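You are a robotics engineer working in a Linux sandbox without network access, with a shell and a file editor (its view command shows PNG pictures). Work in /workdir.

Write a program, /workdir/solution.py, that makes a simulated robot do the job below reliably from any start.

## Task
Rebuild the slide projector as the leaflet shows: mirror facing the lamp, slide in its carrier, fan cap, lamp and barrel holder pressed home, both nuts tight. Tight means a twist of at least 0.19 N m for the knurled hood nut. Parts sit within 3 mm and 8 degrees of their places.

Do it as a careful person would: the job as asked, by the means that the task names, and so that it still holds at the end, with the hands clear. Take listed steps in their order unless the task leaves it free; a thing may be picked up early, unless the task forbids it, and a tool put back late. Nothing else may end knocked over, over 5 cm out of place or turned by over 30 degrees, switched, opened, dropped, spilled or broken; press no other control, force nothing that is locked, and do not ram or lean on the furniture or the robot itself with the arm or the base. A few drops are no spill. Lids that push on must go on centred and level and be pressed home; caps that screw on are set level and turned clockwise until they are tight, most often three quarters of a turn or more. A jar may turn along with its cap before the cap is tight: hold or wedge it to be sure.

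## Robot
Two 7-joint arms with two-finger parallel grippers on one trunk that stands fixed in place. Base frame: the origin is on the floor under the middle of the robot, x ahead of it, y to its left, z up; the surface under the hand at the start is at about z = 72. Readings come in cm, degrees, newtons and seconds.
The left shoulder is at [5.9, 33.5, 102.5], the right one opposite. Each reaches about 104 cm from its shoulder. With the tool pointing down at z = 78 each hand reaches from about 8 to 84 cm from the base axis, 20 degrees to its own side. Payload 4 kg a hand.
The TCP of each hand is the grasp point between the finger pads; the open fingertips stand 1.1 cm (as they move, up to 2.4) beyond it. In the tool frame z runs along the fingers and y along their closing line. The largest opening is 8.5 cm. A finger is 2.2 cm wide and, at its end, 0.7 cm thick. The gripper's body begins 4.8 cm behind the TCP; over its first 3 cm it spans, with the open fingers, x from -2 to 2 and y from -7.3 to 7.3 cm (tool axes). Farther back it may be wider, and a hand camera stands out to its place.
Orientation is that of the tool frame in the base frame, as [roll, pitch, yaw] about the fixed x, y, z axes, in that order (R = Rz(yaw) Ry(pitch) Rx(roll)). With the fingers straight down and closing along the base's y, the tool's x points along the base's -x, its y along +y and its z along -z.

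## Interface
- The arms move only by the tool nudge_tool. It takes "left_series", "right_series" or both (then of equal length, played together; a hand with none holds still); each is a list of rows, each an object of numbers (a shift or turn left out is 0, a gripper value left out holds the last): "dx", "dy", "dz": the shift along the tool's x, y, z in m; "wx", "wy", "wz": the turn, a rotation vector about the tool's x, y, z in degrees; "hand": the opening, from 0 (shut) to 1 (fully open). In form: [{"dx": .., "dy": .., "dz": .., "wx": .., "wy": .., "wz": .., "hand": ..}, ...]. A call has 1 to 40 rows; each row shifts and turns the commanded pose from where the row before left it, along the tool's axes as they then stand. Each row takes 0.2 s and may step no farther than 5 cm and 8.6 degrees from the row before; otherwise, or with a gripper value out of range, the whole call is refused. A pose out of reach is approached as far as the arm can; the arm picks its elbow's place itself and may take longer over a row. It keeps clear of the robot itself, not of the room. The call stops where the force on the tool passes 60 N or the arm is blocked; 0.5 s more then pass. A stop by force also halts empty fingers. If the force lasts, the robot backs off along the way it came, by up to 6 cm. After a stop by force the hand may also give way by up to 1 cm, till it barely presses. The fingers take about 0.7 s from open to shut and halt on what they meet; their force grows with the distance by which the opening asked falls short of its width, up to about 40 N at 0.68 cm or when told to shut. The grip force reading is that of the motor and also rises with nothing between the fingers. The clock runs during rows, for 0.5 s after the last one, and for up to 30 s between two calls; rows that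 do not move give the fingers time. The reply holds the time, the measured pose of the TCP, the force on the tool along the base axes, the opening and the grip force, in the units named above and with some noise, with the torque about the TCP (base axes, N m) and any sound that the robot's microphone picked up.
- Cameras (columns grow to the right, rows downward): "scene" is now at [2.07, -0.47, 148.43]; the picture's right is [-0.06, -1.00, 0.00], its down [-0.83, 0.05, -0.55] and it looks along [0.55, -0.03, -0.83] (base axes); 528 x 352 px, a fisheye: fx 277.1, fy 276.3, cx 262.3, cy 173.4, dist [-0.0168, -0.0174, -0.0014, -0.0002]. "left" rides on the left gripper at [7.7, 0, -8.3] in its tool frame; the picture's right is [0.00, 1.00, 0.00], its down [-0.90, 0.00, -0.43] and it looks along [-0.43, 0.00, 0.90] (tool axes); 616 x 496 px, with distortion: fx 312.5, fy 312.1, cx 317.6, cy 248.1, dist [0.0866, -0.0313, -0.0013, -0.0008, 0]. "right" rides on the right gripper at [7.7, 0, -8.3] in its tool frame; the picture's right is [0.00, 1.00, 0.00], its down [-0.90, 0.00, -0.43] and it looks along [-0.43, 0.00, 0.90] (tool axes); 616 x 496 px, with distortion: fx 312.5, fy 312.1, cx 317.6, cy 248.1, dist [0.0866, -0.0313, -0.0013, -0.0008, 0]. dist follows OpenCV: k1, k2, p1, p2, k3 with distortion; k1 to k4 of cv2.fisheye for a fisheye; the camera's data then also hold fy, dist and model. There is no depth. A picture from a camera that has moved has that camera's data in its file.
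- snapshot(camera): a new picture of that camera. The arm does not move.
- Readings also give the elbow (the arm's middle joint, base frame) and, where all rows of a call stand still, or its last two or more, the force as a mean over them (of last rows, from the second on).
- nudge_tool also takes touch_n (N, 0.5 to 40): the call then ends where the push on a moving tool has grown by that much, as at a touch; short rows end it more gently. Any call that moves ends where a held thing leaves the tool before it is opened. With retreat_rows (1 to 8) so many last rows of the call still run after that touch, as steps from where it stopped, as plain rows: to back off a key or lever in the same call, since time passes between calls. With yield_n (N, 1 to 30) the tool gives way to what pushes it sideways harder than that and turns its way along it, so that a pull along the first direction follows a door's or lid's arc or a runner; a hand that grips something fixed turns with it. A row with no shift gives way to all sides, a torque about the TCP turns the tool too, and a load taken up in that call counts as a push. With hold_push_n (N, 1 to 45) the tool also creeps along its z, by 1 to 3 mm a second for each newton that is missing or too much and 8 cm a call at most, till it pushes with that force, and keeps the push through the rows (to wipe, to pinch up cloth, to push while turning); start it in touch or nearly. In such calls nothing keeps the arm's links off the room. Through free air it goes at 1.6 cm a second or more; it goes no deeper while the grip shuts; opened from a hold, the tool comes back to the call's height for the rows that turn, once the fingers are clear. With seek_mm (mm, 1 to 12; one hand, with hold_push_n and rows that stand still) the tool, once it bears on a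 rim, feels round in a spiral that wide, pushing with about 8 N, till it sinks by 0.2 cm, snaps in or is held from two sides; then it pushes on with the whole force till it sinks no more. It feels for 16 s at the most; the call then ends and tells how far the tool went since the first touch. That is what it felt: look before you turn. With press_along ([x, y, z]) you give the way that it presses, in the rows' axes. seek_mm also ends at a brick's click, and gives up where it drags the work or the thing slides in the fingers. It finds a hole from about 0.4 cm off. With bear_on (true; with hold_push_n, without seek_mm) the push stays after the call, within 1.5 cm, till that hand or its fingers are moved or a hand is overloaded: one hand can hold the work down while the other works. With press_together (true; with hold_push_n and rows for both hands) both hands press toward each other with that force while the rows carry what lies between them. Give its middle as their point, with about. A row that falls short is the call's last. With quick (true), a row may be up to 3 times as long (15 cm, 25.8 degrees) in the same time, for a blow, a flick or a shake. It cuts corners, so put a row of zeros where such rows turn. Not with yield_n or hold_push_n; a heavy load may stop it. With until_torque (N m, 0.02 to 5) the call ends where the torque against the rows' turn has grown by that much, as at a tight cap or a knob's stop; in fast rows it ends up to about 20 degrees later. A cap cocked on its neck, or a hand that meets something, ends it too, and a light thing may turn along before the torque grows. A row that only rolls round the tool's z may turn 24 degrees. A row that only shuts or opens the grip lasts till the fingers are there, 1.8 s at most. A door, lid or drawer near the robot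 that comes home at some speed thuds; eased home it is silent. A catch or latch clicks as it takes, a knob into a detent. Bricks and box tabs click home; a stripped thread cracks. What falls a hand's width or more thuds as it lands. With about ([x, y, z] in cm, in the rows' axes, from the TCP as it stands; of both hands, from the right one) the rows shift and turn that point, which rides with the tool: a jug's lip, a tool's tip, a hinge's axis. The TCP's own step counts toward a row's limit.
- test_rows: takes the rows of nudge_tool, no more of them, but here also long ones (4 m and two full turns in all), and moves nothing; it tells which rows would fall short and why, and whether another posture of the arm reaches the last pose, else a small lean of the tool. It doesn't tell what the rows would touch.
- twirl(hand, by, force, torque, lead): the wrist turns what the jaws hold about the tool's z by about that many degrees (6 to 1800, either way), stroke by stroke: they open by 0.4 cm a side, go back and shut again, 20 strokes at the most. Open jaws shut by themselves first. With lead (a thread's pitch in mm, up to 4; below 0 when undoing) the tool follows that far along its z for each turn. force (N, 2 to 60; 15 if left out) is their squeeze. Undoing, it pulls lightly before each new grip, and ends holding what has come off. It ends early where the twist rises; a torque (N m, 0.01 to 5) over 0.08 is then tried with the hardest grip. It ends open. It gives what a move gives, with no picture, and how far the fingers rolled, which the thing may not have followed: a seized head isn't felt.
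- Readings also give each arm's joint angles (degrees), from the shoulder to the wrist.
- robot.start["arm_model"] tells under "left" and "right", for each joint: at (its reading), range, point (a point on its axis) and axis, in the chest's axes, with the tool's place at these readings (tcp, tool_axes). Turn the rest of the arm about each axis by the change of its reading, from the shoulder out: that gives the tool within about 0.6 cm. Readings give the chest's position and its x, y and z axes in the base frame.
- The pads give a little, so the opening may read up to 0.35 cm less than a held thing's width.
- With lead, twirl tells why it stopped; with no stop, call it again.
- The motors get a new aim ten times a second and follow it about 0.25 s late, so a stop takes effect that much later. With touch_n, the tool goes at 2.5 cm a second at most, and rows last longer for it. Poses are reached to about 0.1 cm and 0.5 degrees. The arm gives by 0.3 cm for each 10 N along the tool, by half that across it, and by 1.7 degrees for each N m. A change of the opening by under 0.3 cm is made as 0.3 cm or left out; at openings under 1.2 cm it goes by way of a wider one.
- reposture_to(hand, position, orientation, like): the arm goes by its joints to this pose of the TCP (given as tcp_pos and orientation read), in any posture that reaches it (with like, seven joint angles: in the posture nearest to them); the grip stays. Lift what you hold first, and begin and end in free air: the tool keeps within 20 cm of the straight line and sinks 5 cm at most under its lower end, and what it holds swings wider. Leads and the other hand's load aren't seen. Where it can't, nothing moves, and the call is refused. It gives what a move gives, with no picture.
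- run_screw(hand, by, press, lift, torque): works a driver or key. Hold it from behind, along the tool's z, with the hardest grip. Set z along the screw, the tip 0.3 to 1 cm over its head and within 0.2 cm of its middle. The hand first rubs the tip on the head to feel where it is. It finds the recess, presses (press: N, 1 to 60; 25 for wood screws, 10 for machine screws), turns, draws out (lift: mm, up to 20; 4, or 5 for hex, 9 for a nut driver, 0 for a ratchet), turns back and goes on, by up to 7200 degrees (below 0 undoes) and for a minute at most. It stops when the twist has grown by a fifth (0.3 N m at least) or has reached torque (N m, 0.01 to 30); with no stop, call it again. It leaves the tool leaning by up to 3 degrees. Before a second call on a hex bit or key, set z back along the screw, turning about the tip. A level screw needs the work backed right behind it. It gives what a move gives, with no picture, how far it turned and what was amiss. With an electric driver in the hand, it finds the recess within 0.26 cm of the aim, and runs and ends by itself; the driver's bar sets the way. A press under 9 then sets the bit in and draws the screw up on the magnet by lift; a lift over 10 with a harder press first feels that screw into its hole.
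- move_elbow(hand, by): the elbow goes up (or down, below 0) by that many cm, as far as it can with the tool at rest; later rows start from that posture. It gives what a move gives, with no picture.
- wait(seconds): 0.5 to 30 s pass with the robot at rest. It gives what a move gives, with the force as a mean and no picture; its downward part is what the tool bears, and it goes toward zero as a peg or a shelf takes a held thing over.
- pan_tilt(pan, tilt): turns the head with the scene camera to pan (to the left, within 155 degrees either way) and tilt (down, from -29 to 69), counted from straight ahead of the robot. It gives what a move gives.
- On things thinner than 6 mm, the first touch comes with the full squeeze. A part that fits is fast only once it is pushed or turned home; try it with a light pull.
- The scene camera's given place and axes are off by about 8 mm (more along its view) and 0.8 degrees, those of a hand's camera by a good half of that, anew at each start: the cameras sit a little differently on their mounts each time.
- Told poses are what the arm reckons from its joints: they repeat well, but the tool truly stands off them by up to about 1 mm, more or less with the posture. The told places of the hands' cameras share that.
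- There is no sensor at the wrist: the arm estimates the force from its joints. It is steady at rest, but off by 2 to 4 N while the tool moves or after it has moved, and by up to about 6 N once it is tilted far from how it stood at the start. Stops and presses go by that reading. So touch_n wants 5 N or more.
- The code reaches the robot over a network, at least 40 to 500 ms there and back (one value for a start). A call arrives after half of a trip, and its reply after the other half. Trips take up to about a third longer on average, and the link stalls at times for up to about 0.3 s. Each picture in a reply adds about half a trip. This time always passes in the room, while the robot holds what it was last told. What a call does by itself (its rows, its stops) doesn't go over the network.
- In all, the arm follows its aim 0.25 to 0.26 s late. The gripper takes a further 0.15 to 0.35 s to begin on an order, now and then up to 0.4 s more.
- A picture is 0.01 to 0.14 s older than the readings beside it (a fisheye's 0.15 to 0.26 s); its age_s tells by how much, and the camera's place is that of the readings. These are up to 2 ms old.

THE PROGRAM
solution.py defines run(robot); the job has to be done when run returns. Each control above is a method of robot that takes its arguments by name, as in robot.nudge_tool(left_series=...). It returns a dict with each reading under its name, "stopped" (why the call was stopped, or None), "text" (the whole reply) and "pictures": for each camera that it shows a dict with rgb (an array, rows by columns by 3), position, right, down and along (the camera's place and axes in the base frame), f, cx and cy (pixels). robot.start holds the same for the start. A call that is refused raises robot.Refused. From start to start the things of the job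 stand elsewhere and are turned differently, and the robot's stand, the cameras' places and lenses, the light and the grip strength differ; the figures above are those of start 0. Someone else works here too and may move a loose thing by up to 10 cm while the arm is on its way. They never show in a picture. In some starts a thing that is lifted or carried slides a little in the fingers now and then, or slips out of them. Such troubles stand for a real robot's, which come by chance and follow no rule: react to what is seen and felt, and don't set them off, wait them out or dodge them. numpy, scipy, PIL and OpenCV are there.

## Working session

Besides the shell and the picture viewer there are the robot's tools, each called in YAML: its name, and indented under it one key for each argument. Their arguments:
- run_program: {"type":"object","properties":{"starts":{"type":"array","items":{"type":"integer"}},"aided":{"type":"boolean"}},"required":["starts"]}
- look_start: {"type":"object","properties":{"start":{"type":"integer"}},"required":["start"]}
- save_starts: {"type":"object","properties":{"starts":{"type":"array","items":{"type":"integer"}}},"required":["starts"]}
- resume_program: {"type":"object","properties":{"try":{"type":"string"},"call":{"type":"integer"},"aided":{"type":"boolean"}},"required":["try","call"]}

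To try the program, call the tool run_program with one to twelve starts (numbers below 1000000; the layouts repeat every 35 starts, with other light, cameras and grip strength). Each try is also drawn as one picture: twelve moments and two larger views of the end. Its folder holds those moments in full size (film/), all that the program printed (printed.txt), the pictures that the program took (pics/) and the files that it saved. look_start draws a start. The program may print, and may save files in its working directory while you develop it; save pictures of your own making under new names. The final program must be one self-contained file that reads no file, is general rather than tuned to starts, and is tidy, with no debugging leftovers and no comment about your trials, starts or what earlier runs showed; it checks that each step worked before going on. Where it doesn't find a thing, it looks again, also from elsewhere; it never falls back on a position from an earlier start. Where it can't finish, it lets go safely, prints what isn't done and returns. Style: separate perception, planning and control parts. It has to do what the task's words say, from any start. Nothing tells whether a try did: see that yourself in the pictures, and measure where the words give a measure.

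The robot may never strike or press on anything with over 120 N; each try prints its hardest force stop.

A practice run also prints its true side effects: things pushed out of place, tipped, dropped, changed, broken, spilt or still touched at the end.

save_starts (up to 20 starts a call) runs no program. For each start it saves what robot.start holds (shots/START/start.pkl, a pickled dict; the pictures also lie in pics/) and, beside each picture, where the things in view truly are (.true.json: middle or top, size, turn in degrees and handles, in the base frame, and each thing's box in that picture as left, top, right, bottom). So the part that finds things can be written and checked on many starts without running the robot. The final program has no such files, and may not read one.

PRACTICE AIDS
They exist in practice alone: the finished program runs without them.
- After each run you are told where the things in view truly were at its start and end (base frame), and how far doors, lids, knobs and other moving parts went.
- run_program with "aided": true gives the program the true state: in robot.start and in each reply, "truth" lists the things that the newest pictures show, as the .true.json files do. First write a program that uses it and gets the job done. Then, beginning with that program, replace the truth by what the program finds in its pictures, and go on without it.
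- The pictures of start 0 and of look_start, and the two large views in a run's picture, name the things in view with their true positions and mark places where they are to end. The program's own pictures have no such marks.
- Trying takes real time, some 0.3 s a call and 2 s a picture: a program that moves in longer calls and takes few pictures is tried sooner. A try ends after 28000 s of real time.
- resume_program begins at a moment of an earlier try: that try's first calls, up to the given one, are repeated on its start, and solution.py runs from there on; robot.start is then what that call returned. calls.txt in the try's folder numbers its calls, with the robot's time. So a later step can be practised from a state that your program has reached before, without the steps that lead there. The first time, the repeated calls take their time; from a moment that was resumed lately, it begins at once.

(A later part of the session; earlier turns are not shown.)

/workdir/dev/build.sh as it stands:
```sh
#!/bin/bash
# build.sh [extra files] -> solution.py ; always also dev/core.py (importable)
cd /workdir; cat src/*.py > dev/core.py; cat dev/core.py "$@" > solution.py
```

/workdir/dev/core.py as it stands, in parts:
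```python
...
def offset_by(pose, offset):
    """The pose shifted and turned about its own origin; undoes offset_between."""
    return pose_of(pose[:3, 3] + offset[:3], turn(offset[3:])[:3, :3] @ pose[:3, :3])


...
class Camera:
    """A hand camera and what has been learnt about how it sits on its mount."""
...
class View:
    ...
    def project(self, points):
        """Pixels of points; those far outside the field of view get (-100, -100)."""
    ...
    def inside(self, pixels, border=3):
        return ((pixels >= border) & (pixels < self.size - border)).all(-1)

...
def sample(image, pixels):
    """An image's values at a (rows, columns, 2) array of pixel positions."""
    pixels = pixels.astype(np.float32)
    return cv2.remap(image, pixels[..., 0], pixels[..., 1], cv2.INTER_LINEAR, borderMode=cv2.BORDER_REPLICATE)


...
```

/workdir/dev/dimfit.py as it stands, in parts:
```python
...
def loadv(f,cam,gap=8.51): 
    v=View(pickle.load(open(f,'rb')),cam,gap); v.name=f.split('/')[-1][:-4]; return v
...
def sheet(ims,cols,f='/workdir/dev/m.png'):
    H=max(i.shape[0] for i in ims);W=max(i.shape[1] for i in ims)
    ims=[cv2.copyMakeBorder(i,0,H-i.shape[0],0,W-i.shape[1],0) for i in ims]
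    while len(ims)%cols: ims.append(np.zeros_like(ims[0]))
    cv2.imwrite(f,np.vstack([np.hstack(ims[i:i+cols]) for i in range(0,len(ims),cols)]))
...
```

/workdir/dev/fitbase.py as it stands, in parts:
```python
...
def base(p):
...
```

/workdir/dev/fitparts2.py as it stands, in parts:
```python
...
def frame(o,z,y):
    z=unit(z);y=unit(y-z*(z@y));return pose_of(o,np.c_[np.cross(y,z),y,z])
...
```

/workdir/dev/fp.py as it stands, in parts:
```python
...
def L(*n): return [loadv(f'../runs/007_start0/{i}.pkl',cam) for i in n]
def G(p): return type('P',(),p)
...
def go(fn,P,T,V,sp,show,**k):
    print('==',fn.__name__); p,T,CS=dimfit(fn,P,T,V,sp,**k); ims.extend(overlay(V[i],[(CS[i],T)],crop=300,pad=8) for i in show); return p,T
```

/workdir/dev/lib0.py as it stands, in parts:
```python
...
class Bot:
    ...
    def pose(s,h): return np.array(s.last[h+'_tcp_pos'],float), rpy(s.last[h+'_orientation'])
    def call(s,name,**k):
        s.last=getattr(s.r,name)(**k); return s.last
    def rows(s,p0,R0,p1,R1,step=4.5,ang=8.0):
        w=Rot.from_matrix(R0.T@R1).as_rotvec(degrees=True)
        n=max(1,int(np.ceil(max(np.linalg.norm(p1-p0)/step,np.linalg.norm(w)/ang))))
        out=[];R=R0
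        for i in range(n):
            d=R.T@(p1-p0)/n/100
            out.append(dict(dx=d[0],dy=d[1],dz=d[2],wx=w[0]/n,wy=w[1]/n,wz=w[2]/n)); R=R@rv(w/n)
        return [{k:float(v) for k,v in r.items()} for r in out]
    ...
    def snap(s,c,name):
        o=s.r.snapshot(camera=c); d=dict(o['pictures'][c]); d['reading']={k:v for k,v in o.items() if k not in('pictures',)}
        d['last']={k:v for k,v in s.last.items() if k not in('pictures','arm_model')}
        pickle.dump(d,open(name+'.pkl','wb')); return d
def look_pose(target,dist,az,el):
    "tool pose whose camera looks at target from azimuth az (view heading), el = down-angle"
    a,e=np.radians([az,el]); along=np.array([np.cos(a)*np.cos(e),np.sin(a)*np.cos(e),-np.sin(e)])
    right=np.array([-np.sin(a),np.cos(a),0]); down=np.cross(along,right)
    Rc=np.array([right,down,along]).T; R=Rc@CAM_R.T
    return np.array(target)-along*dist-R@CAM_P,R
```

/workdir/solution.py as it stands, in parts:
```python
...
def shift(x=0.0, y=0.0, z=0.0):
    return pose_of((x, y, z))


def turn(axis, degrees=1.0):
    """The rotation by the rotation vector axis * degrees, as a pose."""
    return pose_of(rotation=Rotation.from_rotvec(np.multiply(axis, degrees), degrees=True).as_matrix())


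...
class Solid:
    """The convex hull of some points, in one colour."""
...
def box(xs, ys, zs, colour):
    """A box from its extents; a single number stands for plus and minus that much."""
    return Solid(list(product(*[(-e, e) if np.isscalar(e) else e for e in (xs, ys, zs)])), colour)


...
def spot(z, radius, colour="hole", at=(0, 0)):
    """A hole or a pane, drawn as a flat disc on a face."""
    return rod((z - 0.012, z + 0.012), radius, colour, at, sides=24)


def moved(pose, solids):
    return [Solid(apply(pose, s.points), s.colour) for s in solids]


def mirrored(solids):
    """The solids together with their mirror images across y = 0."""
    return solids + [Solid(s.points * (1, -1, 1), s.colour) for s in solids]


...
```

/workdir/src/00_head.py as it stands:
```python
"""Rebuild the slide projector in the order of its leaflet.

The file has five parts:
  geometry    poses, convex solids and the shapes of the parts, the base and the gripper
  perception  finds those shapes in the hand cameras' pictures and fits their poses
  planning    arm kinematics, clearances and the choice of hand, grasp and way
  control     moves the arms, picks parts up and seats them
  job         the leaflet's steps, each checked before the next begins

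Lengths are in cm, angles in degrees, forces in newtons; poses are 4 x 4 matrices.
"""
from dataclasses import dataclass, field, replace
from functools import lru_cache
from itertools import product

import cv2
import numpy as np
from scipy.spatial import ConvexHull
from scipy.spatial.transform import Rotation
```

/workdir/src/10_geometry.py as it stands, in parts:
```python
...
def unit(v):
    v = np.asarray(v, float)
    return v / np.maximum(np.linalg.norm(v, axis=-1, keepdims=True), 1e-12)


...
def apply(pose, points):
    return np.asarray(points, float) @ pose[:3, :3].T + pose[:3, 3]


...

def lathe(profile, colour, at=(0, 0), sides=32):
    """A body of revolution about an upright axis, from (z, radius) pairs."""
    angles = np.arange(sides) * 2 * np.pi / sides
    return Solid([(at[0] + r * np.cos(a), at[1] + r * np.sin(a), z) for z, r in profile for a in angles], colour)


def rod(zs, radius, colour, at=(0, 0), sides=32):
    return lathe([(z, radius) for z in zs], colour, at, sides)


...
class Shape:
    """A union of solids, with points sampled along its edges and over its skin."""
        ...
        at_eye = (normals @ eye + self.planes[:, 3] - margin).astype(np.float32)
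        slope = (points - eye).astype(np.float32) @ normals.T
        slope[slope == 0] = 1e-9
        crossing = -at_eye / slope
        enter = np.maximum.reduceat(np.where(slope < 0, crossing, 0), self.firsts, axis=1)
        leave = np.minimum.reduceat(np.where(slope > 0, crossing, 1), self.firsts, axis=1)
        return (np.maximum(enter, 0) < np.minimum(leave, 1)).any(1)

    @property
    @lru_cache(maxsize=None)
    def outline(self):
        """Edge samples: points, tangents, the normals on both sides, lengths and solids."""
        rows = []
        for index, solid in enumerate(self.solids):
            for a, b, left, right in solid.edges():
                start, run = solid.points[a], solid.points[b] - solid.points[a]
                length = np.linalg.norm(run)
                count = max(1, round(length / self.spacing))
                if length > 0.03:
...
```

View /workdir/dev/m.png

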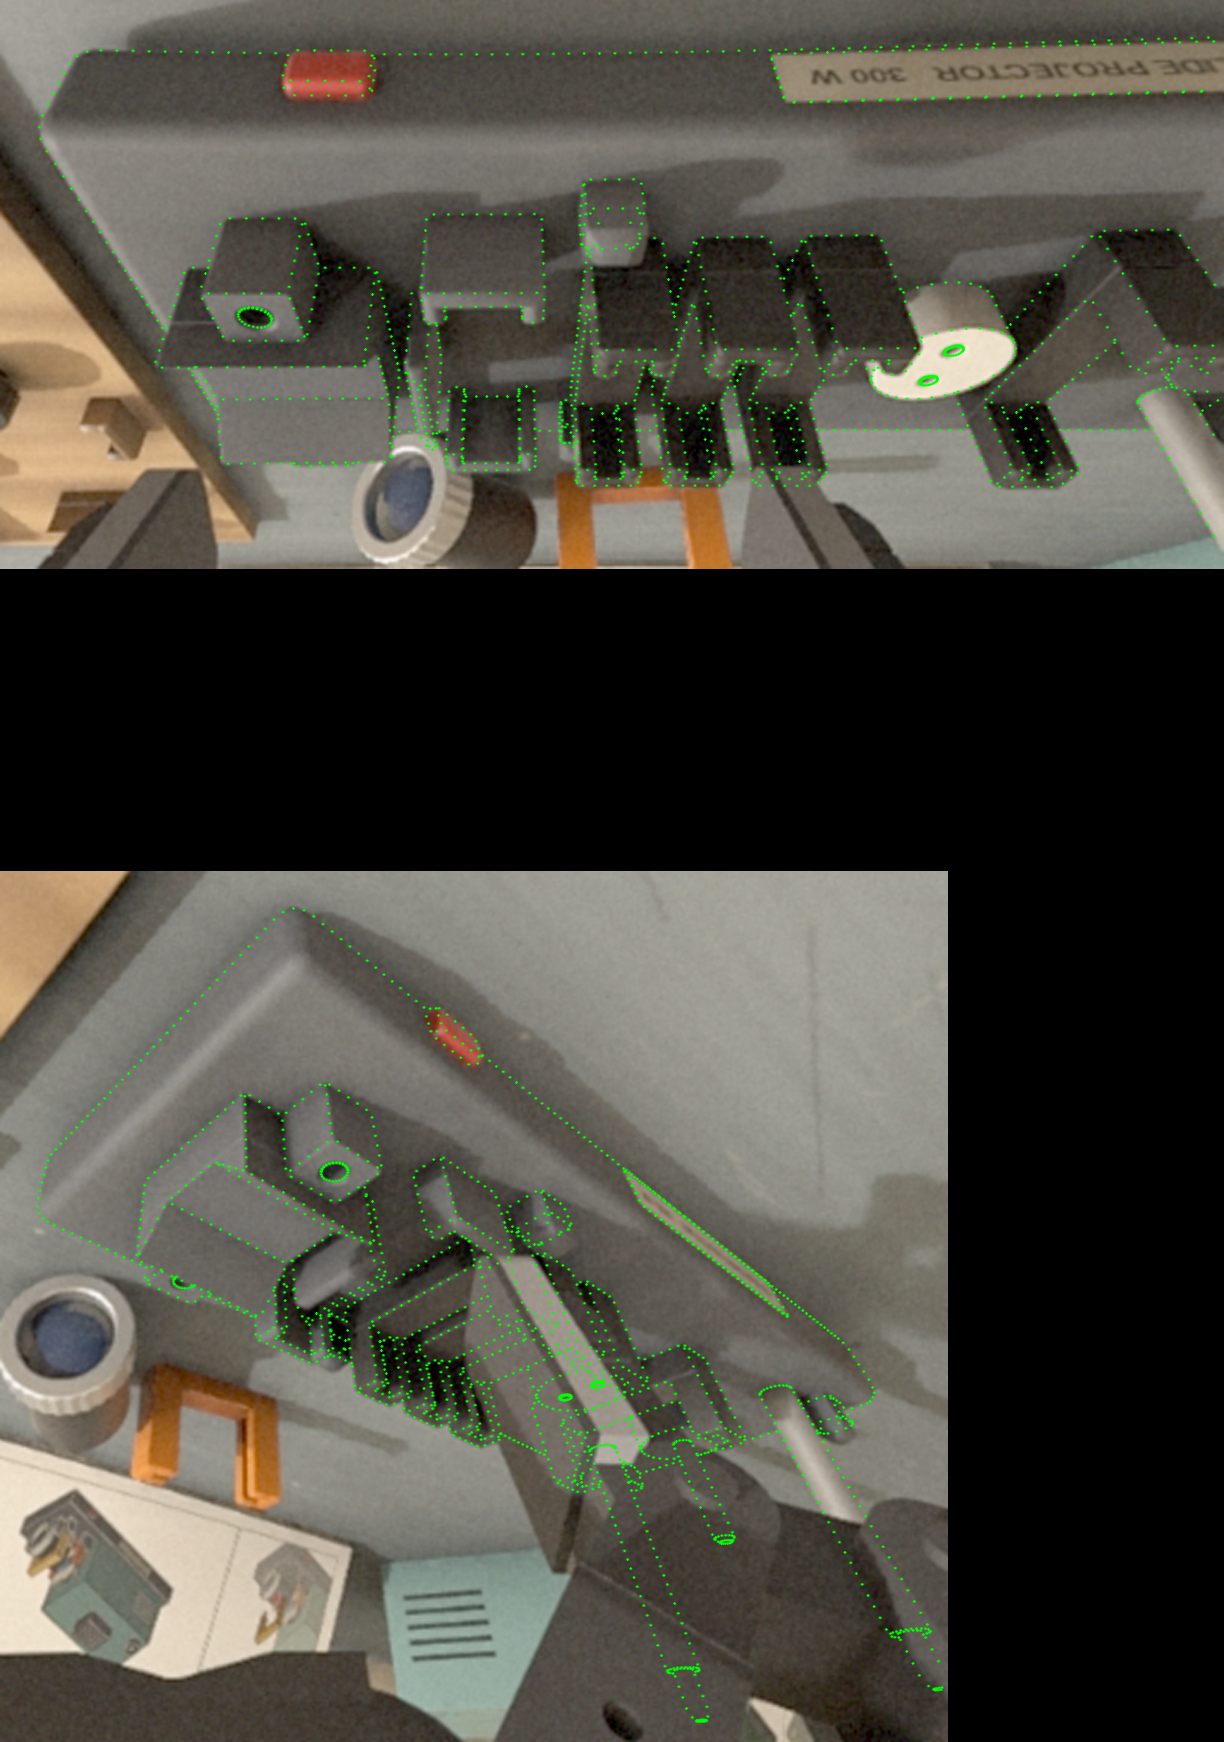

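```bash
cd /workdir/dev
cat >> dimfit.py <<'E'
def ortho(v,xr,yr,z,s=25,grid=True):
    xs=np.arange(xr[1],xr[0],-1/s);ys=np.arange(yr[1],yr[0],-1/s)
    P=np.stack(np.broadcast_arrays(xs[:,None],ys[None],z),-1);px=v.project(P)
    im=sample(np.ascontiguousarray(v.rgb[...,::-1]),px);im=(255*(im/255.)**.7).astype(np.uint8);im[~v.inside(px)]=0
    st=1 if s>=20 else 5
    for x in range(int(xr[0])+1,int(xr[1])+1):
        if x%st==0: r=int((xr[1]-x)*s);cv2.putText(im,str(x),(0,r+4),0,.35,(0,255,255));im[r:r+1,::4]=(0,255,255) if x%5==0 else im[r:r+1,::4]
    for y in range(int(yr[0])+1,int(yr[1])+1):
        if y%st==0: c=int((yr[1]-y)*s);cv2.putText(im,str(abs(y)),(c-6,10),0,.35,(0,255,255));im[::4,c:c+1]=(0,255,255) if y%5==0 else im[::4,c:c+1]
    return im
E
cat > t.py <<'E'
from fp import *
v=L('part_0')[0]
sheet([ortho(v,(46,76),(-40,-18),73,28),ortho(v,(46,76),(-40,-18),74.5,28),ortho(L('far_0')[0],(46,76),(-40,-18),74.5,28)],3)
E
python3 t.py; grep -i -A3 "board\|==" tab.txt | grep "==" ; python3 - <<'E'
import json,glob
names=set()
for f in glob.glob('/workdir/shots/*/pics/*.true.json'):
    names|={t['name'] for t in json.load(open(f))['things']}
print(names)
E
```

```text
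== lamp mirror 35
== brass-framed lens 35
== green heat filter 35
== steel-framed lens 35
== fan wheel 35
== slide carrier 35
== colour slide 35
== lens barrel 35
== lamp hood 35
== fan cap 35
== projector lamp 35
== barrel holder 35
== knurled hood nut 66
== projector base 20
== lens rack 22
== lock lever 18
== post cap 4
== lock cover screw 3
== projector parts board 7
{'fan cap', 'lock lever', 'steel-framed lens', 'lock cover screw', 'knurled hood nut', 'lamp hood', 'green heat filter', 'colour slide', 'lens barrel', 'slide carrier', 'lamp mirror', 'projector lamp', 'barrel holder', 'lens rack', 'fan wheel', 'projector parts board', 'post cap', 'brass-framed lens', 'projector base'}
```

View /workdir/dev/m.png

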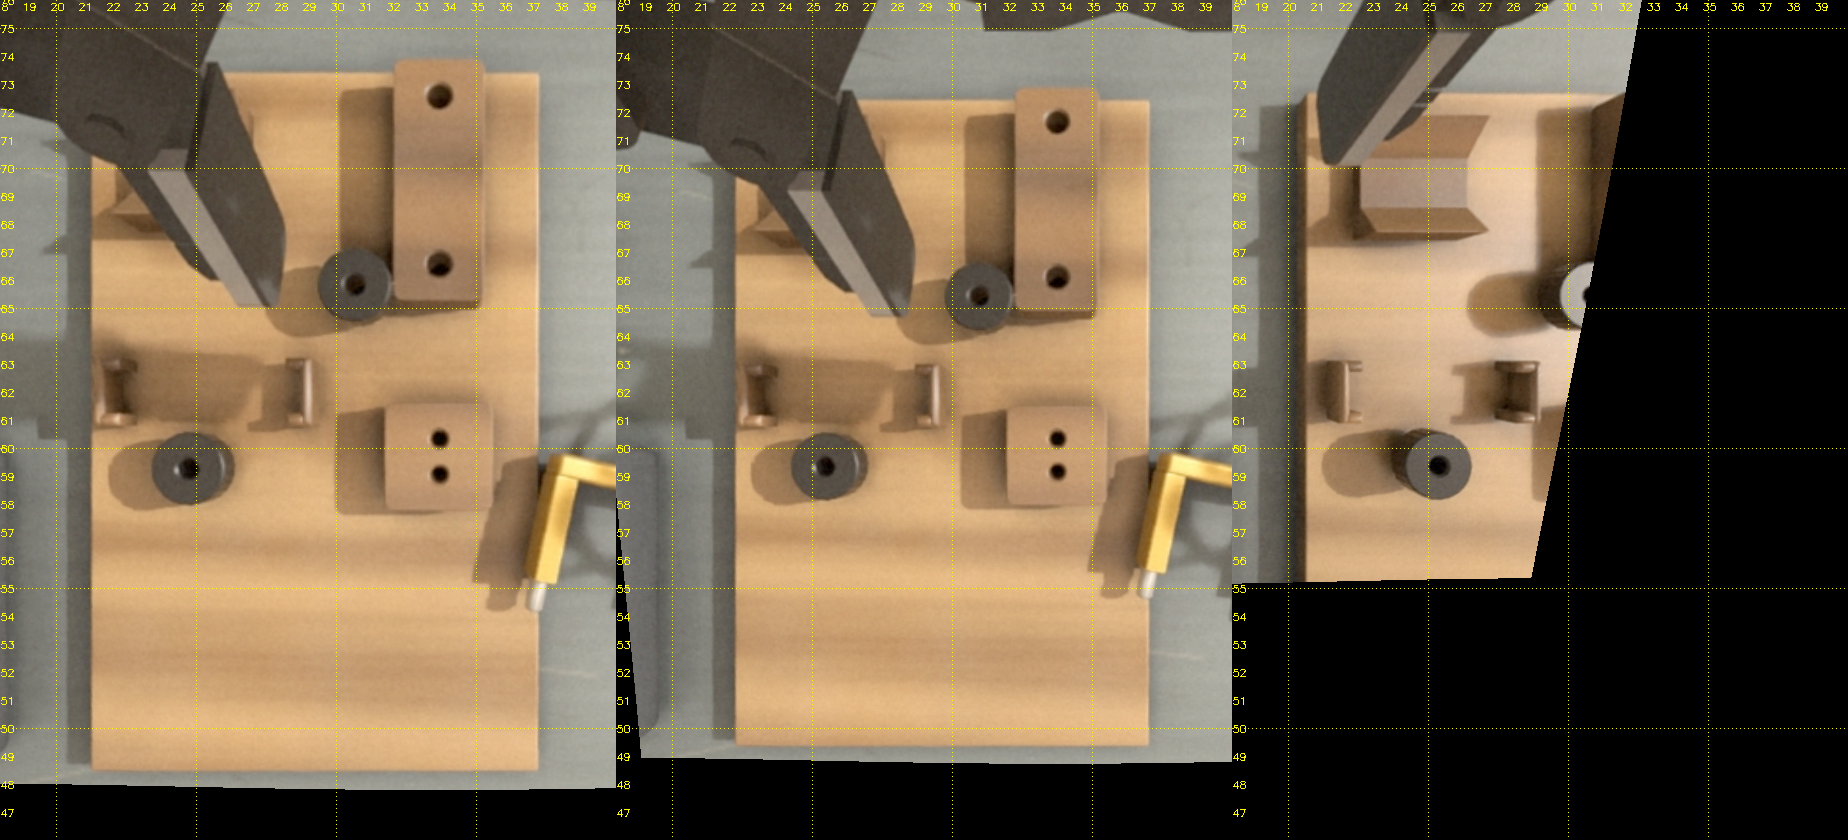

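```bash
cd /workdir/dev; cat > fitboard.py <<'E'
from fp import *
def board(p):
    g=G(p);z=g.z
    S=[box(g.a,g.b,(0,z),'w'),box((g.hx-g.hw,g.hx+g.hw),(g.hy-g.hl,g.hy+g.hl),(z,g.hz),'b'),box((g.lx-g.lw,g.lx+g.lw),(g.ly-g.lw,g.ly+g.lw),(z,g.lz),'b')]
    S+=[spot(g.hz,.33,at=(g.hx,g.hy+s*2.8)) for s in(-1,1)]+[spot(g.lz,.25,at=(g.lx,g.ly+s*.6)) for s in(-1,1)]
    S+=moved(shift(g.cx,g.cy)@turn(Z,90),mirrored([box(1.14,(3.24,3.64),(z,g.cz),'b'),box((-1.14,-.74),(2.74,3.24),(z,g.cz),'b'),box((.74,1.14),(2.74,3.24),(z,g.cz),'b')]))
    S+=moved(shift(g.bx,g.by),[box(g.bl,g.bw,(z,g.bz),'b')]+mirrored([Solid([(x,y,zz) for x in(-g.bl,g.bl) for y,zz in((.92,g.bz),(g.bw,g.bz),(g.bw,g.bt))],'b')]))
    return S
P=dict(a=8,b=12.5,z=1,hx=4.5,hw=1.5,hy=7.9,hl=4,hz=2.6,lx=4.5,ly=-1.25,lw=1.75,lz=2.4,cx=-3.5,cy=1.05,cz=2.5,bx=-4.3,by=8.7,bl=2,bw=2.06,bz=1.6,bt=2.7)
go(board,P,shift(60.97,-29.22,72)@turn(Z,-90),L('part_0','part_1','part_2','base_8','base_9','base_5','far_0','far_1','far_3','base_12'),.3,(1,2,4),sig=(1,1,.01,.05,.05,3),dsig=.4,reaches=(8,8,6,4,3,2,2))
sheet([cv2.resize(i,None,fx=1.5,fy=1.5) for i in ims],3)
E
python3 fitboard.py
cat > e2.py <<'E'
def run(robot):
    b=Bot(robot)
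    def shot(h,t,d,az,el,name):
        p,R=look_pose(t,d,az,el); R=Rot.from_matrix(R).as_matrix()
        p0,R0=b.pose(h); rows=b.rows(p0,R0,p,R)+[{}]*2
        o=b.call('nudge_tool',**{h+'_series':rows}); b.snap(h,name); print(name,np.round(b.pose(h)[0]-p,1),o[h+'_joint angles'],o['t'])
    b.call('nudge_tool',left_series=[dict(dy=.04,dz=-.02)]*4)
    for k,(x,y) in enumerate([(45,5),(72,5),(72,-20),(45,-20),(45,-48),(72,-48),(70,-75),(45,-75)]): shot('right',[x,y,72],38,0,80 if x<60 else 70,f'r{k}')
    shot('right',[50,-45,72],40,0,80,'r8')
    for k,(x,y) in enumerate([(45,55),(72,55),(76,28),(45,28),(45,0)]): shot('left',[x,y,72],38,0,80 if x<60 else 70,f'l{k}')
E
cat lib0.py e2.py > ../solution.py
```

```text
== board
pose [ 60.939 -29.206  72.003] [ 6.000e-02  1.000e-02 -9.003e+01] mount [-0.284  0.488 -0.455  0.034  0.195  0.021] med res 0.32
a=7.98, b=12.46, z=0.98, hx=4.47, hw=1.47, hy=7.94, hl=3.92, hz=2.35, lx=4.52, ly=-1.18, lw=1.79, lz=2.26, cx=-3.58, cy=1.01, cz=2.04, bx=-4.20, by=8.82, bl=2.00, bw=2.05, bz=1.58, bt=2.68
```

View /workdir/dev/m.png

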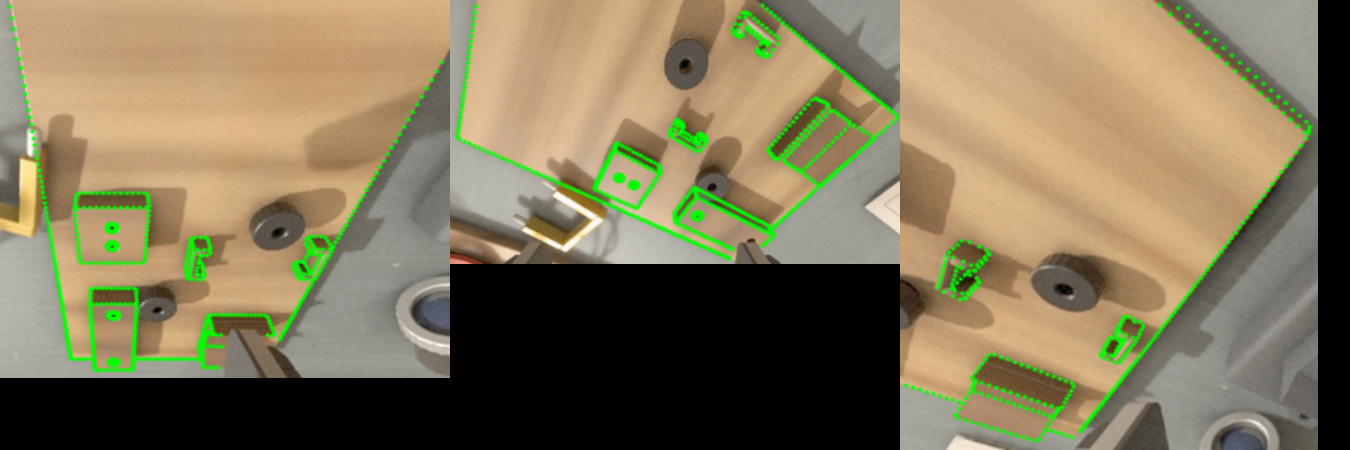

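run_program:
  starts: [0]
  aided: true

```text
start 0: the program ran to its end; ended at 36 s after 29 calls; force stops 0; side effects: none; picture: runs/008_start0/film.png
truly, at the start (base frame, cm): lamp mirror middle [43.8, 28.8, 75.7], turned -107.0 degrees; brass-framed lens middle [41.1, 19.9, 75.7], turned -107.0 degrees; green heat filter middle [44.7, 31.7, 75.7], turned -107.0 degrees; steel-framed lens middle [42.0, 22.8, 75.7], turned -107.0 degrees; fan wheel middle [36.1, -10.6, 73.2], turned -65.0 degrees; slide carrier middle [68.8, -4.4, 74.3], turned -172.0 degrees; colour slide middle [42.9, 25.8, 75.7], turned -107.0 degrees; lens barrel middle [67.8, -11.8, 74.2], turned -144.0 degrees; lamp hood middle [75.1, 28.9, 76.9], turned 149.0 degrees; fan cap middle [45.2, -20.4, 72.6], turned -110.0 degrees; projector lamp middle [43.0, -25.0, 73.2], turned 151.0 degrees; barrel holder middle [56.6, -40.2, 73.3], turned -90.0 degrees; knurled hood nut middle [65.5, -30.9, 73.7], turned 98.0 degrees; knurled hood nut middle [59.4, -25.4, 73.7], turned -86.0 degrees; projector base middle [54.3, -3.3, 77.9], turned -90.0 degrees; lens rack middle [42.9, 25.8, 73.3], turned -107.0 degrees
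truly, at the end (base frame, cm): lamp mirror middle [43.8, 28.8, 75.7], turned -107.0 degrees; brass-framed lens middle [41.1, 19.9, 75.7], turned -107.0 degrees; green heat filter middle [44.7, 31.7, 75.7], turned -107.0 degrees; steel-framed lens middle [42.0, 22.8, 75.7], turned -107.0 degrees; fan wheel middle [36.1, -10.6, 73.2], turned -65.0 degrees; slide carrier middle [68.8, -4.4, 74.3], turned -172.0 degrees; colour slide middle [42.9, 25.8, 75.7], turned -107.0 degrees; lens barrel middle [67.8, -11.8, 74.2], turned -144.0 degrees; lamp hood middle [75.1, 28.9, 76.9], turned 149.0 degrees; fan cap middle [45.2, -20.4, 72.6], turned -110.0 degrees; projector lamp middle [43.0, -25.0, 73.2], turned 151.0 degrees; barrel holder middle [56.6, -40.2, 73.3], turned -90.0 degrees; knurled hood nut middle [65.5, -30.9, 73.7], turned 98.0 degrees; knurled hood nut middle [59.4, -25.4, 73.7], turned -86.0 degrees; glass globe middle [51.2, -61.0, 78.8], turned -90.0 degrees; projector base middle [54.3, -3.3, 77.9], turned -90.0 degrees
r0 [-0.   0.1 -0. ] [26.2, 46.4, -33.1, 54.3, 11.0, 94.3, 127.3] 4.2
r1 [-7.6 -0.1  0.2] [33.4, 67.5, -9.9, 2.4, 4.3, 117.0, 143.8] 7.2
r2 [ 0.1  0.  -0. ] [8.6, 51.8, -10.2, 37.1, 6.8, 96.8, 165.5] 9.9
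r3 [ 0.1  0.1 -0. ] [2.6, 27.5, -20.1, 84.4, 3.2, 84.0, 157.4] 12.1
r4 [-0.1  0.   0.1] [-47.4, 35.0, -50.0, 82.7, 25.9, 90.3, 175.5] 14.7
r5 [ 0.  0. -0.] [-27.6, 61.6, -66.5, 34.7, 54.9, 106.3, 175.1] 17.2
r6 [ 1.6 23.2 -0.1] [-30.1, 70.7, -101.2, 32.0, 88.3, 117.4, 175.5] 19.0
r7 [16.3 17.5 -0.5] [-41.2, 69.0, -97.4, 42.8, 80.5, 117.3, 175.2] 20.5
r8 [0.  0.1 0.1] [-46.7, 54.6, -84.4, 71.5, 47.7, 110.2, 153.5] 22.5
l0 [0.  0.1 0. ] [-57.7, 44.4, -64.4, 76.8, 38.5, 97.8, 175.6] 25.4
l1 [-3.5 -0.1 -0. ] [-36.0, 69.6, -97.6, 37.2, 82.4, 117.5, 175.7] 28.0
l2 [ 0.1  0.1 -0. ] [-4.0, 67.5, -81.2, 20.1, 72.5, 113.2, 162.2] 30.6
l3 [-0.   0.2  0. ] [-35.0, 51.0, -85.7, 86.7, 39.0, 98.6, 129.7] 33.2
l4 [ 0.1 -0.1  0. ] [8.3, 55.6, -74.4, 62.5, 38.4, 99.4, 111.3] 35.7
```

```bash
cd /workdir/dev
cat > t.py <<'E'
from dimfit import *
cr=Camera();cr.mount=pickle.load(open('base3.pkl','rb'))[2];cl=Camera();cl.mount=offset_by(cl.mount,np.array([ 0.664,-0.38,-0.59,-0.049,0.333,-0.122]))
R=lambda n:loadv(f'../runs/008_start0/{n}.pkl',cr if n[0]=='r' else cl)
sheet([ortho(R(n),(30,105),(y-35,y+35),72,8) for n,y in (('l1',55),('r2',-10),('r5',-55),('l0',55),('l2',30),('r7',-60))],3)
E
python3 t.py
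```

```text
(no output)
```

View /workdir/dev/m.png

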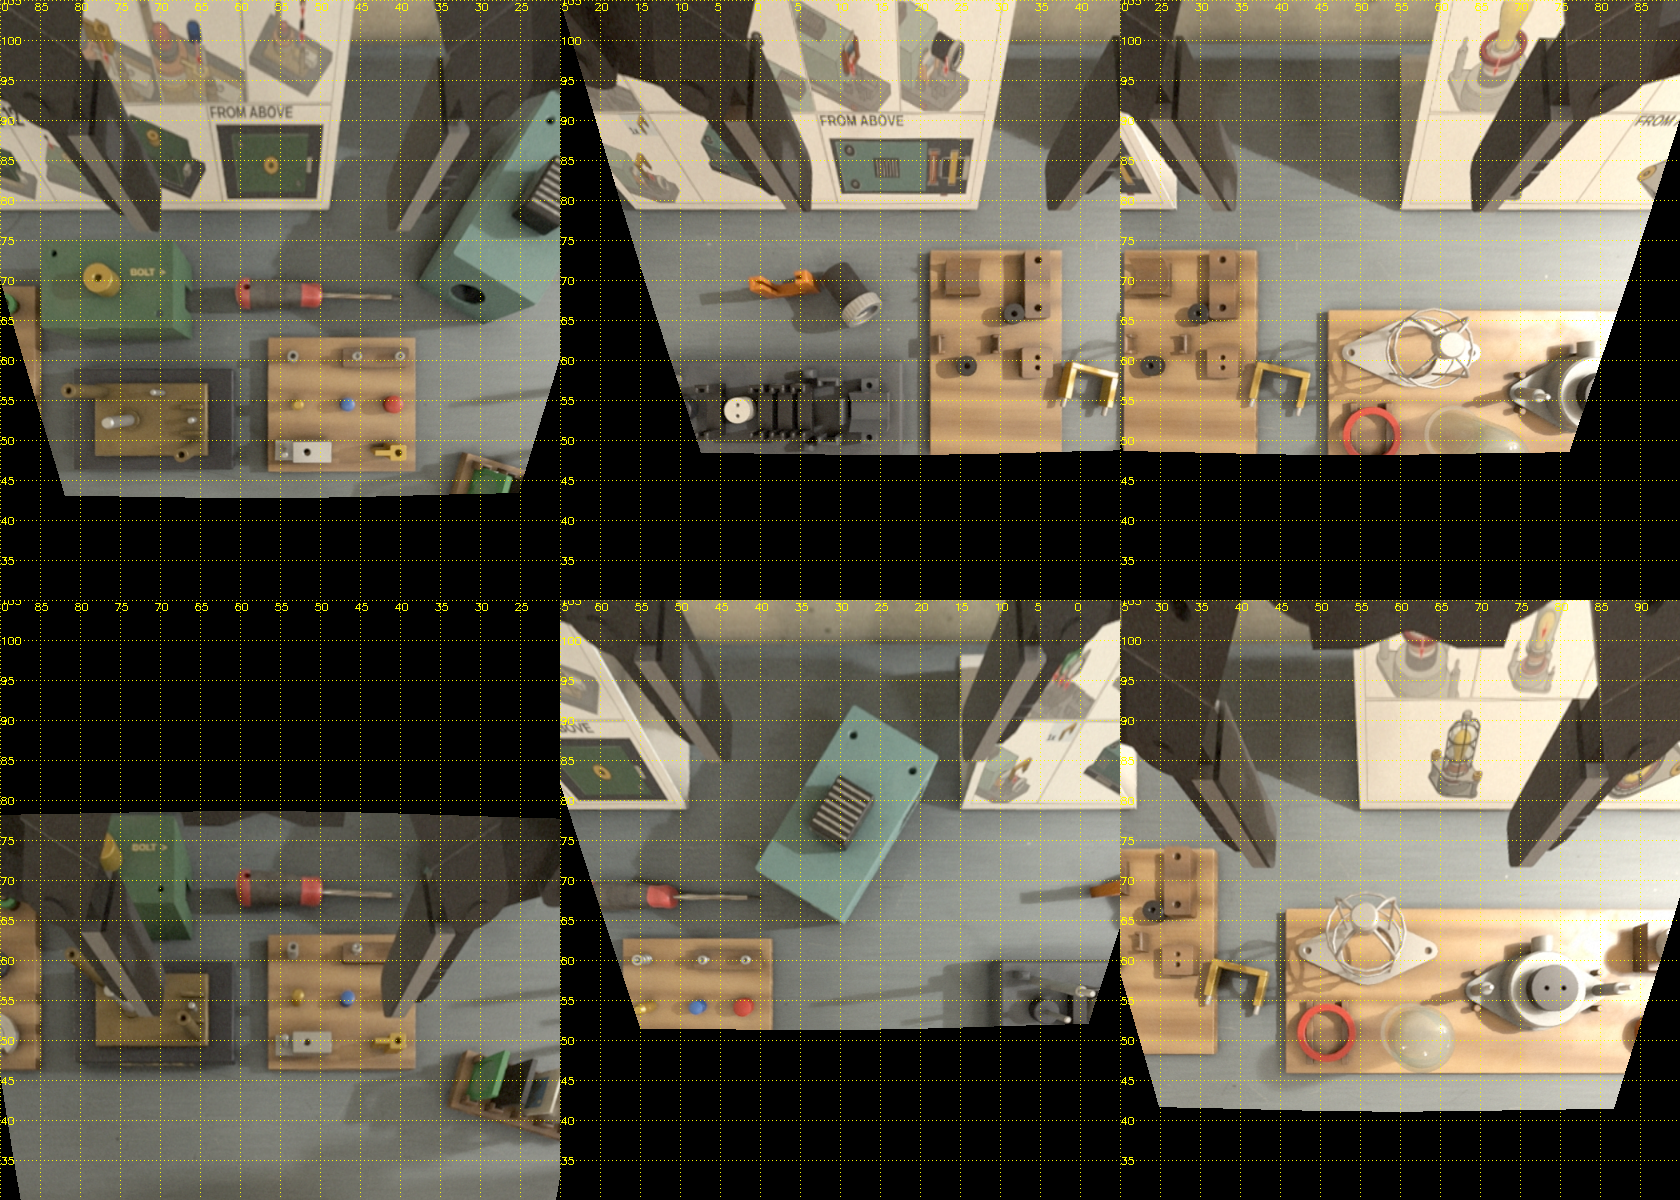

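```bash
cd /workdir; python3 - <<'E'
s=open('src/10_geometry.py').read()
s=s.replace('''def lathe(profile''','''def rounded_box(xs, ys, zs, radius, colour):
    core = box(xs, ys, zs, colour).points
    inward = np.sign(core.mean(0) - core)
    arc = np.radians([0, 30, 60, 89.5])
    ball = np.array([(np.cos(a) * np.cos(b), np.cos(a) * np.sin(b), np.sin(a)) for a, b in product(arc, arc)])
    return Solid((core[:, None] + inward[:, None] * radius * (1 - ball)).reshape(-1, 3), colour)


def prism(xs, section, colour):
    """A section of (y, z) corners, drawn out along x."""
    return Solid([(x, y, z) for x in xs for y, z in section], colour)


def lathe(profile''')
s=s.replace('''    @property
    @lru_cache(maxsize=None)
    def outline''','''    @cached_property
    def outline''').replace('''    @property
    @lru_cache(maxsize=None)
    def skin''','''    @cached_property
    def skin''')
s+='''
    @cached_property
    def cloud(self):
        """Surface points for judging clearances, edges first, about 0.25 cm apart or wider."""
        points = np.vstack([self.outline[0], self.skin[0]])
        _, first = np.unique(np.floor(points / 0.25).astype(int), axis=0, return_index=True)
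        return points[first]
'''
open('src/10_geometry.py','w').write(s)
s=open('src/00_head.py').read()
s=s.replace("import lru_cache","import cached_property, lru_cache")
open('src/00_head.py','w').write(s)
E
cat > src/20_shapes.py <<'E'


# ======================================================================================
# Geometry: the gripper, the kit and the bench
# ======================================================================================

FULL_GAP = 8.5


def fingertip(gap):
    """How far the fingertips stand beyond the TCP at this opening."""
    return np.interp(gap, (0, 1.72, 3.43, 5.12, 6.83, 8.51), (2.41, 2.41, 2.30, 2.07, 1.66, 1.08))


def pad_solids(gap):
    face, tip = gap / 2, fingertip(gap)
    corner = [(0.62 + 0.48 * np.cos(a), tip - 0.48 + 0.48 * np.sin(a)) for a in np.radians([0, 22.5, 45, 67.5, 90])]
    profile = [(side * x, z) for side in (-1, 1) for x, z in corner + [(1.1, tip - 3.74)]]
    return mirrored([Solid([(x, y, z) for x, z in profile for y in ys], colour)
                     for ys, colour in (((face, face + 0.15), "black"), ((face + 0.15, face + 0.66), "grey"))])


def hand_solids(gap):
    """The gripper behind its pads, with camera and wrist, in the tool frame."""
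    face, tip = gap / 2, fingertip(gap)
    knuckle = np.interp(gap, (0, FULL_GAP), (5.4, 7.3))
    finger = [prism((-0.75, 0.75), [(face + 0.66, tip - 0.6), (face + 1.25, tip - 1.3), (face + 1.3, tip - 4.2),
                                    (face + 0.66, tip - 4.2)], "black"),
              prism((-1.45, 1.45), [(face + 0.2, tip - 3.9), (face + 1.4, tip - 3.6), (face + 3.1, tip - 5.3),
                                    (face + 3.1, tip - 6.4), (face + 0.2, tip - 5.6)], "black"),
              prism((-2, 2), [(face + 0.1, tip - 4.5), (face + 1.2, tip - 4.3), (knuckle, -5.3), (knuckle, -9.5),
                              (0.5, -9.5), (0.5, -6.2)], "black")]
    return mirrored(finger) + [box(2, 4.2, (-9, -5.6), "black"), rod((-15, -7.8), 4.1, "black", sides=12),
                               rod((-35, -15), 4.9, "white", sides=12), box((-5.5, -3), 2.8, (-12.2, -8), "black"),
                               box((3, 7.7), 4.9, (-16.7, -13.1), "white")]


@lru_cache(maxsize=None)
def _gripper(gap, with_camera):
    camera = [box((6.4, 9.8), 1.5, (-13.5, -8.1), "black")] if with_camera else []
    return Shape(pad_solids(gap) + hand_solids(gap) + camera, 1.0)


def gripper(gap, with_camera=True):
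    return _gripper(round(float(gap), 1), with_camera)


OPEN_PADS = Shape(pad_solids(8.51), 0.2)
OPEN_HAND = Shape(hand_solids(8.51), 1.0)


@dataclass(frozen=True)
class Pinch:
    """A way to hold a part: across an axis of that width, at one of some points."""
    across: tuple
    width: float
    points: tuple
    cost: float = 0.0


@dataclass(frozen=True, eq=False)
class Kind:
    """What is known of a thing beforehand."""
    name: str
    shape: Shape
    mark: str = None            # the colour by which it is looked for
    downs: tuple = (-Z,)        # its own directions that may point down when it lies still
    folds: int = 1              # it is the same after a turn of 360 / folds degrees about its z
    pinches: tuple = ()

    @property
    def alike(self):
        return [turn(Z, 360 * k / self.folds) for k in range(self.folds)]


ROUND = 24


def on_axis(*heights):
    return tuple((0, 0, z) for z in heights)


def channels(xs, ys, zs, colour):
    """Two upright U channels that face each other across y = 0."""
    (inner, outer), (lips, web, back) = xs, ys
    return mirrored([box(outer, (web, back), zs, colour), box((inner, outer), (lips, web), zs, colour),
                     box((-outer, -inner), (lips, web), zs, colour)])


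def cradle(half_length, zs, colour):
    foot, floor, lips = zs
    return [box(half_length, 2.06, (foot, floor), colour)] + mirrored(
        [prism((-half_length, half_length), [(0.92, floor), (2.06, floor), (2.06, lips)], colour)])


def facing_x(x, z, solids):
    return moved(shift(x, 0, z) @ turn(Y, 90), solids)


# The base's x runs from the fan to the barrel; its origin is on the table under its middle.
DECK, OPTICAL_AXIS = 3.02, 6.52
FAN_X, POST_X, POST_Y, LAMP_X, CARRIER_X, CRADLE_X = -10.0, -11.0, 3.4, -3.4, 6.8, 11.2
MIRROR_X, BRASS_X, GREEN_X, STEEL_X = -6.2, -0.5, 1.7, 3.9


def base_solids():
    slot = [box(0.75, 2.93, (DECK, 4.02), "black")] + channels((0.34, 0.75), (2.05, 2.54, 2.93), (4.02, 5.88), "black")
    lug = Solid([(a * r, b * r, z) for a, b in product((-1, 1), repeat=2)
                 for z, r in ((DECK, 0.53), (3.8, 0.53), (4.2, 0.25))], "grey")
    solids = [rounded_box(14.75, 5.62, (0.38, DECK), 0.57, "grey"),
              box((8.8, 10.35), (-5.92, -5.62), (1.12, 2.03), "red"),
              box((-7.78, 1.29), (-5.64, -5.62), (0.92, 2.34), "label"),
              rod((DECK, 4.1), 1.41, "black", (FAN_X, 0)),
              lathe([(4.1, 0.3), (7.36, 0.3), (7.48, 0.18)], "steel", (FAN_X, 0), 16),
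              rod((DECK, 4.31), 1.42, "white", (LAMP_X, 0)),
              Solid([(x, y, z) for y in (-1.39, 1.39)
                     for x, z in ((8.03, DECK), (8.47, DECK), (8.47, 5.24), (8.18, 5.66), (8.03, 5.66))], "grey")]
    solids += mirrored([spot(4.31, 0.18, at=(LAMP_X, 0.6)),
                        rod((DECK, 10.48), 0.5, "steel", (POST_X, POST_Y), 24),
                        lathe([(10.48, 0.31), (11.63, 0.31), (11.83, 0.16)], "steel", (POST_X, POST_Y), 16),
                        box((CRADLE_X - 0.8, CRADLE_X + 0.8), (2.06, 3.52), (DECK, 4.99), "grey"),
                        spot(4.99, 0.31, at=(CRADLE_X, 2.8))]
                       + moved(shift(-13.08, 3.98), [lug]) + moved(shift(4.33, 3.98), [lug]))
    solids += moved(shift(CARRIER_X), channels((0.74, 1.14), (2.74, 3.24, 3.64), (DECK, 5.09), "grey"))
    solids += moved(shift(CRADLE_X), cradle(2.02, (DECK, 4.53, 5.64), "grey"))
    for x in (MIRROR_X, BRASS_X, GREEN_X, STEEL_X):
        solids += moved(shift(x), slot)
    return solids


def board_solids():
    solids = [box(7.98, 12.47, (0, 1), "wood"), box((3, 5.95), (4, 11.87), (1, 2.35), "wood"),
              box((2.72, 6.31), (-2.97, 0.61), (1, 2.27), "wood")]
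    solids += moved(shift(-3.58, 1.01) @ turn(Z, 90), channels((0.74, 1.14), (2.74, 3.24, 3.64), (1, 2.1), "wood"))
    return solids + moved(shift(-4.2, 8.82), cradle(2.0, (1, 1.58, 2.68), "wood"))


RACK_SLOTS = [shift(3.1 * k, 0, 3.7) for k in range(-2, 3)]


def rack_solids():
    solids = [box(7.78, 3.59, (0, 1.18), "wood")]
    for k, slot in enumerate(RACK_SLOTS):
        widths = (0.2, 0.59) if k == 2 else (0.35, 0.74)
        solids += moved(shift(slot[0, 3]), channels(widths, (2.1, 2.57, 2.95), (1.18, 2.48), "wood"))
    return solids


def bench_solids():
    """The wall, the leaflets and the other kits on the bench, in the frame of the base."""
    leaflet = [(24.3, 0), (39.4, 26.3), (44.5, 0)]
    return ([prism(xs, leaflet, "white") for xs in ((-95, -52), (-18.3, 24.4), (51.3, 95))]
            + [box(95, (45, 47), (0, 60), "white"),
               box((-61, -41.5), (-8.4, 8.4), (0, 1.2), "wood"), box((-61, -42.3), (-7.5, 7.5), (1.2, 4.2), "steel"),
               box((-65, -43), (11.8, 15.8), (0, 3.2), "red"), box((-95, -63), (-9, 21), (0, 10), "green"),
               box((42.5, 95), (-9, 11.9), (0, 1.7), "wood"), box((43.7, 52), (-8, 10), (1.7, 4), "red"),
               box((47.5, 95), (-8, 11), (4, 16), "steel")])


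def wheel_solids():
    blade = [box((0.75, 2.33), 0.1, (0.3, 1.21), "red")]
    return ([rod((0, 0.3), 2.39, "red"), rod((0.3, 2.38), 0.8, "red", sides=24), spot(2.38, 0.34), spot(0, 0.34)]
            + [solid for k in range(8) for solid in moved(turn(Z, 45 * k), blade)])


def lamp_solids():
    dome = [(4.4 + 1.2 * np.sin(a), 1.15 * np.cos(a)) for a in np.radians([0, 15, 30, 45, 60, 75, 88])]
    return ([rod((0, 1.16), 1.19, "steel"), rod((1.16, 4.4), 1.15, "glass"), lathe(dome, "blue")]
            + mirrored([lathe([(0, 0.18), (-0.85, 0.18), (-1.0, 0.09)], "brass", (0, 0.6), 12)]))


def plate(name, colour, panes, thickness=0.6):
    """A square frame whose x is square to its faces."""
    shape = Shape([box(thickness / 2, 2.49, 2.49, colour)] + panes, 0.15)
    edges = Pinch(Y, 5.0, on_axis(1.4, 0, -1.4))
    return Kind(name, shape, colour, (X, -X), 1, (edges,))


def round_panes(front, back):
    return [pane for x, colour in ((0.3, front), (-0.3, back)) if colour for pane in facing_x(x, 0, [spot(0, 1.94, colour)])]


BASE = Kind("projector base", Shape(base_solids(), 0.3), "grey")
BOARD = Kind("parts board", Shape(board_solids(), 0.35), "wood")
RACK = Kind("lens rack", Shape(rack_solids(), 0.25), "wood", folds=2)
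BENCH = Kind("bench", Shape(bench_solids(), 0.8))

WHEEL = Kind("fan wheel", Shape(wheel_solids(), 0.15), "red", (-Z, Z, unit((-0.55, 0, 0.83))), ROUND,
             (Pinch(Y, 1.6, on_axis(2.0, 2.4)), Pinch(Y, 4.76, on_axis(0.6, 0), cost=3)))
CAP = Kind("fan cap", Shape([lathe([(0, 0.81), (1.1, 0.81), (1.18, 0.72)], "white"), spot(0, 0.3)], 0.1), "white",
           (-Z, Z, X), ROUND, (Pinch(Y, 1.6, on_axis(0.6, 1.1, 0.1)),))
LAMP = Kind("lamp", Shape(lamp_solids(), 0.15), "blue", tuple(turn(Z, a)[:3, 0] for a in (0, 45, 90, 135)), 2,
            tuple(Pinch(turn(Z, a)[:3, 1], 2.3, on_axis(3.2, 2.4), cost=0.004 * min(a, 180 - a)) for a in range(0, 180, 10)))
MIRROR = plate("mirror", "black", round_panes("pane", None))
BRASS_LENS = plate("brass-framed lens", "brass", round_panes("pane", "pane"))
GREEN_FILTER = plate("green heat filter", "green", round_panes("pane", "pane"))
STEEL_LENS = plate("steel-framed lens", "steel", round_panes("pane", "pane"))
SLIDE = plate("slide", "white", [box(0.16, 1.75, 1.2, "picture")], 0.3)
PLATES = (GREEN_FILTER, BRASS_LENS, MIRROR, SLIDE, STEEL_LENS)
HOOD = Kind("hood", Shape([box(9.42, 4.88, (0, 7.83), "teal"), box((-1.75, 2.95), 1.97, (7.83, 9.6), "chimney")]
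                          + mirrored([spot(7.83, 0.33, at=(-6.72, POST_Y))]) + facing_x(9.42, 3.6, [spot(0, 1.7)]), 0.3),
            "teal", (-Z,), 1, (Pinch(Y, 4.0, ((0.3, 0, 9.0), (0.3, 0, 9.4))), Pinch(X, 4.8, ((0.6, 0, 9.0), (0.6, 0, 9.4)))))
NUT = Kind("hood nut", Shape([rod((0, 0.58), 0.7, "black"), rod((0.58, 1.46), 1.21, "black"), spot(1.46, 0.31),
                              spot(0, 0.31)], 0.1), "black", (-Z, Z, X), ROUND, (Pinch(Y, 2.4, on_axis(1.0, 1.4, 0.6)),))
CARRIER = Kind("slide carrier", Shape([box(0.7, 3.18, (0, 0.84), "orange")]
                                      + channels((0.2, 0.7), (1.82, 2.55, 3.18), (0.84, 4.45), "orange"), 0.15),
               "orange", (-Z, X, Z, Y), 2, (Pinch(Y, 6.36, on_axis(3.5, 2.6, 1.0) + ((0.3, 0, 3.5), (-0.3, 0, 3.5))),))
BARREL = Kind("lens barrel", Shape([rod((0, 4.8), 1.96, "black"), rod((4.8, 6.1), 2.39, "steel"), spot(6.1, 1.68, "pane")], 0.2),
              "black", (unit((1, 0, -0.085)), -Z, Z), ROUND,
              (Pinch(Y, 3.95, on_axis(2.9, 2.0)), Pinch(Y, 4.78, on_axis(5.3), cost=3)))
HOLDER = Kind("barrel holder", Shape([box(0.67, 3.18, (3.58, 4.29), "brass")] + mirrored(
    [box(0.67, (2.41, 3.18), (0, 3.58), "brass"), lathe([(0, 0.29), (-1.05, 0.29), (-1.15, 0.2)], "steel", (0, 2.8), 16)]), 0.15),
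              "brass", (X, -Z, Z, Y), 2, (Pinch(Y, 6.36, on_axis(3.2, 2.2, 1.2)),))
E
cat > dev/t.py <<'E'
from dimfit import *
cr=Camera();cr.mount=pickle.load(open('base3.pkl','rb'))[2]
ims=[]
for n,g in (('1',8.51),('0.6',5.12),('0.3',2.55),('0',0)):
    v=loadv(f'../runs/006_start0/fing_{n}.pkl',cr,g)
    im=(255*(v.rgb[...,::-1]/255.)**.5).astype(np.uint8).copy()
    for s in gripper(g,False).solids[:11]:
        P=s.points; P=np.vstack([P[a]*(1-f)+P[b]*f for a,b,_,_ in s.edges() for f in np.linspace(0,1,12)])
        px=v.project(apply(v.tool,P));px=px[px[:,0]>-99]
        if len(px)>2: cv2.polylines(im,[cv2.convexHull(px.astype(np.int32))],True,(0,255,0))
    ims.append(cv2.resize(im[230:],None,fx=1.3,fy=1.3))
sheet(ims,2)
E
dev/build.sh; cd dev; time python3 t.py
```

```text
real	0m0.519s
user	0m0.573s
sys	0m0.070s
```

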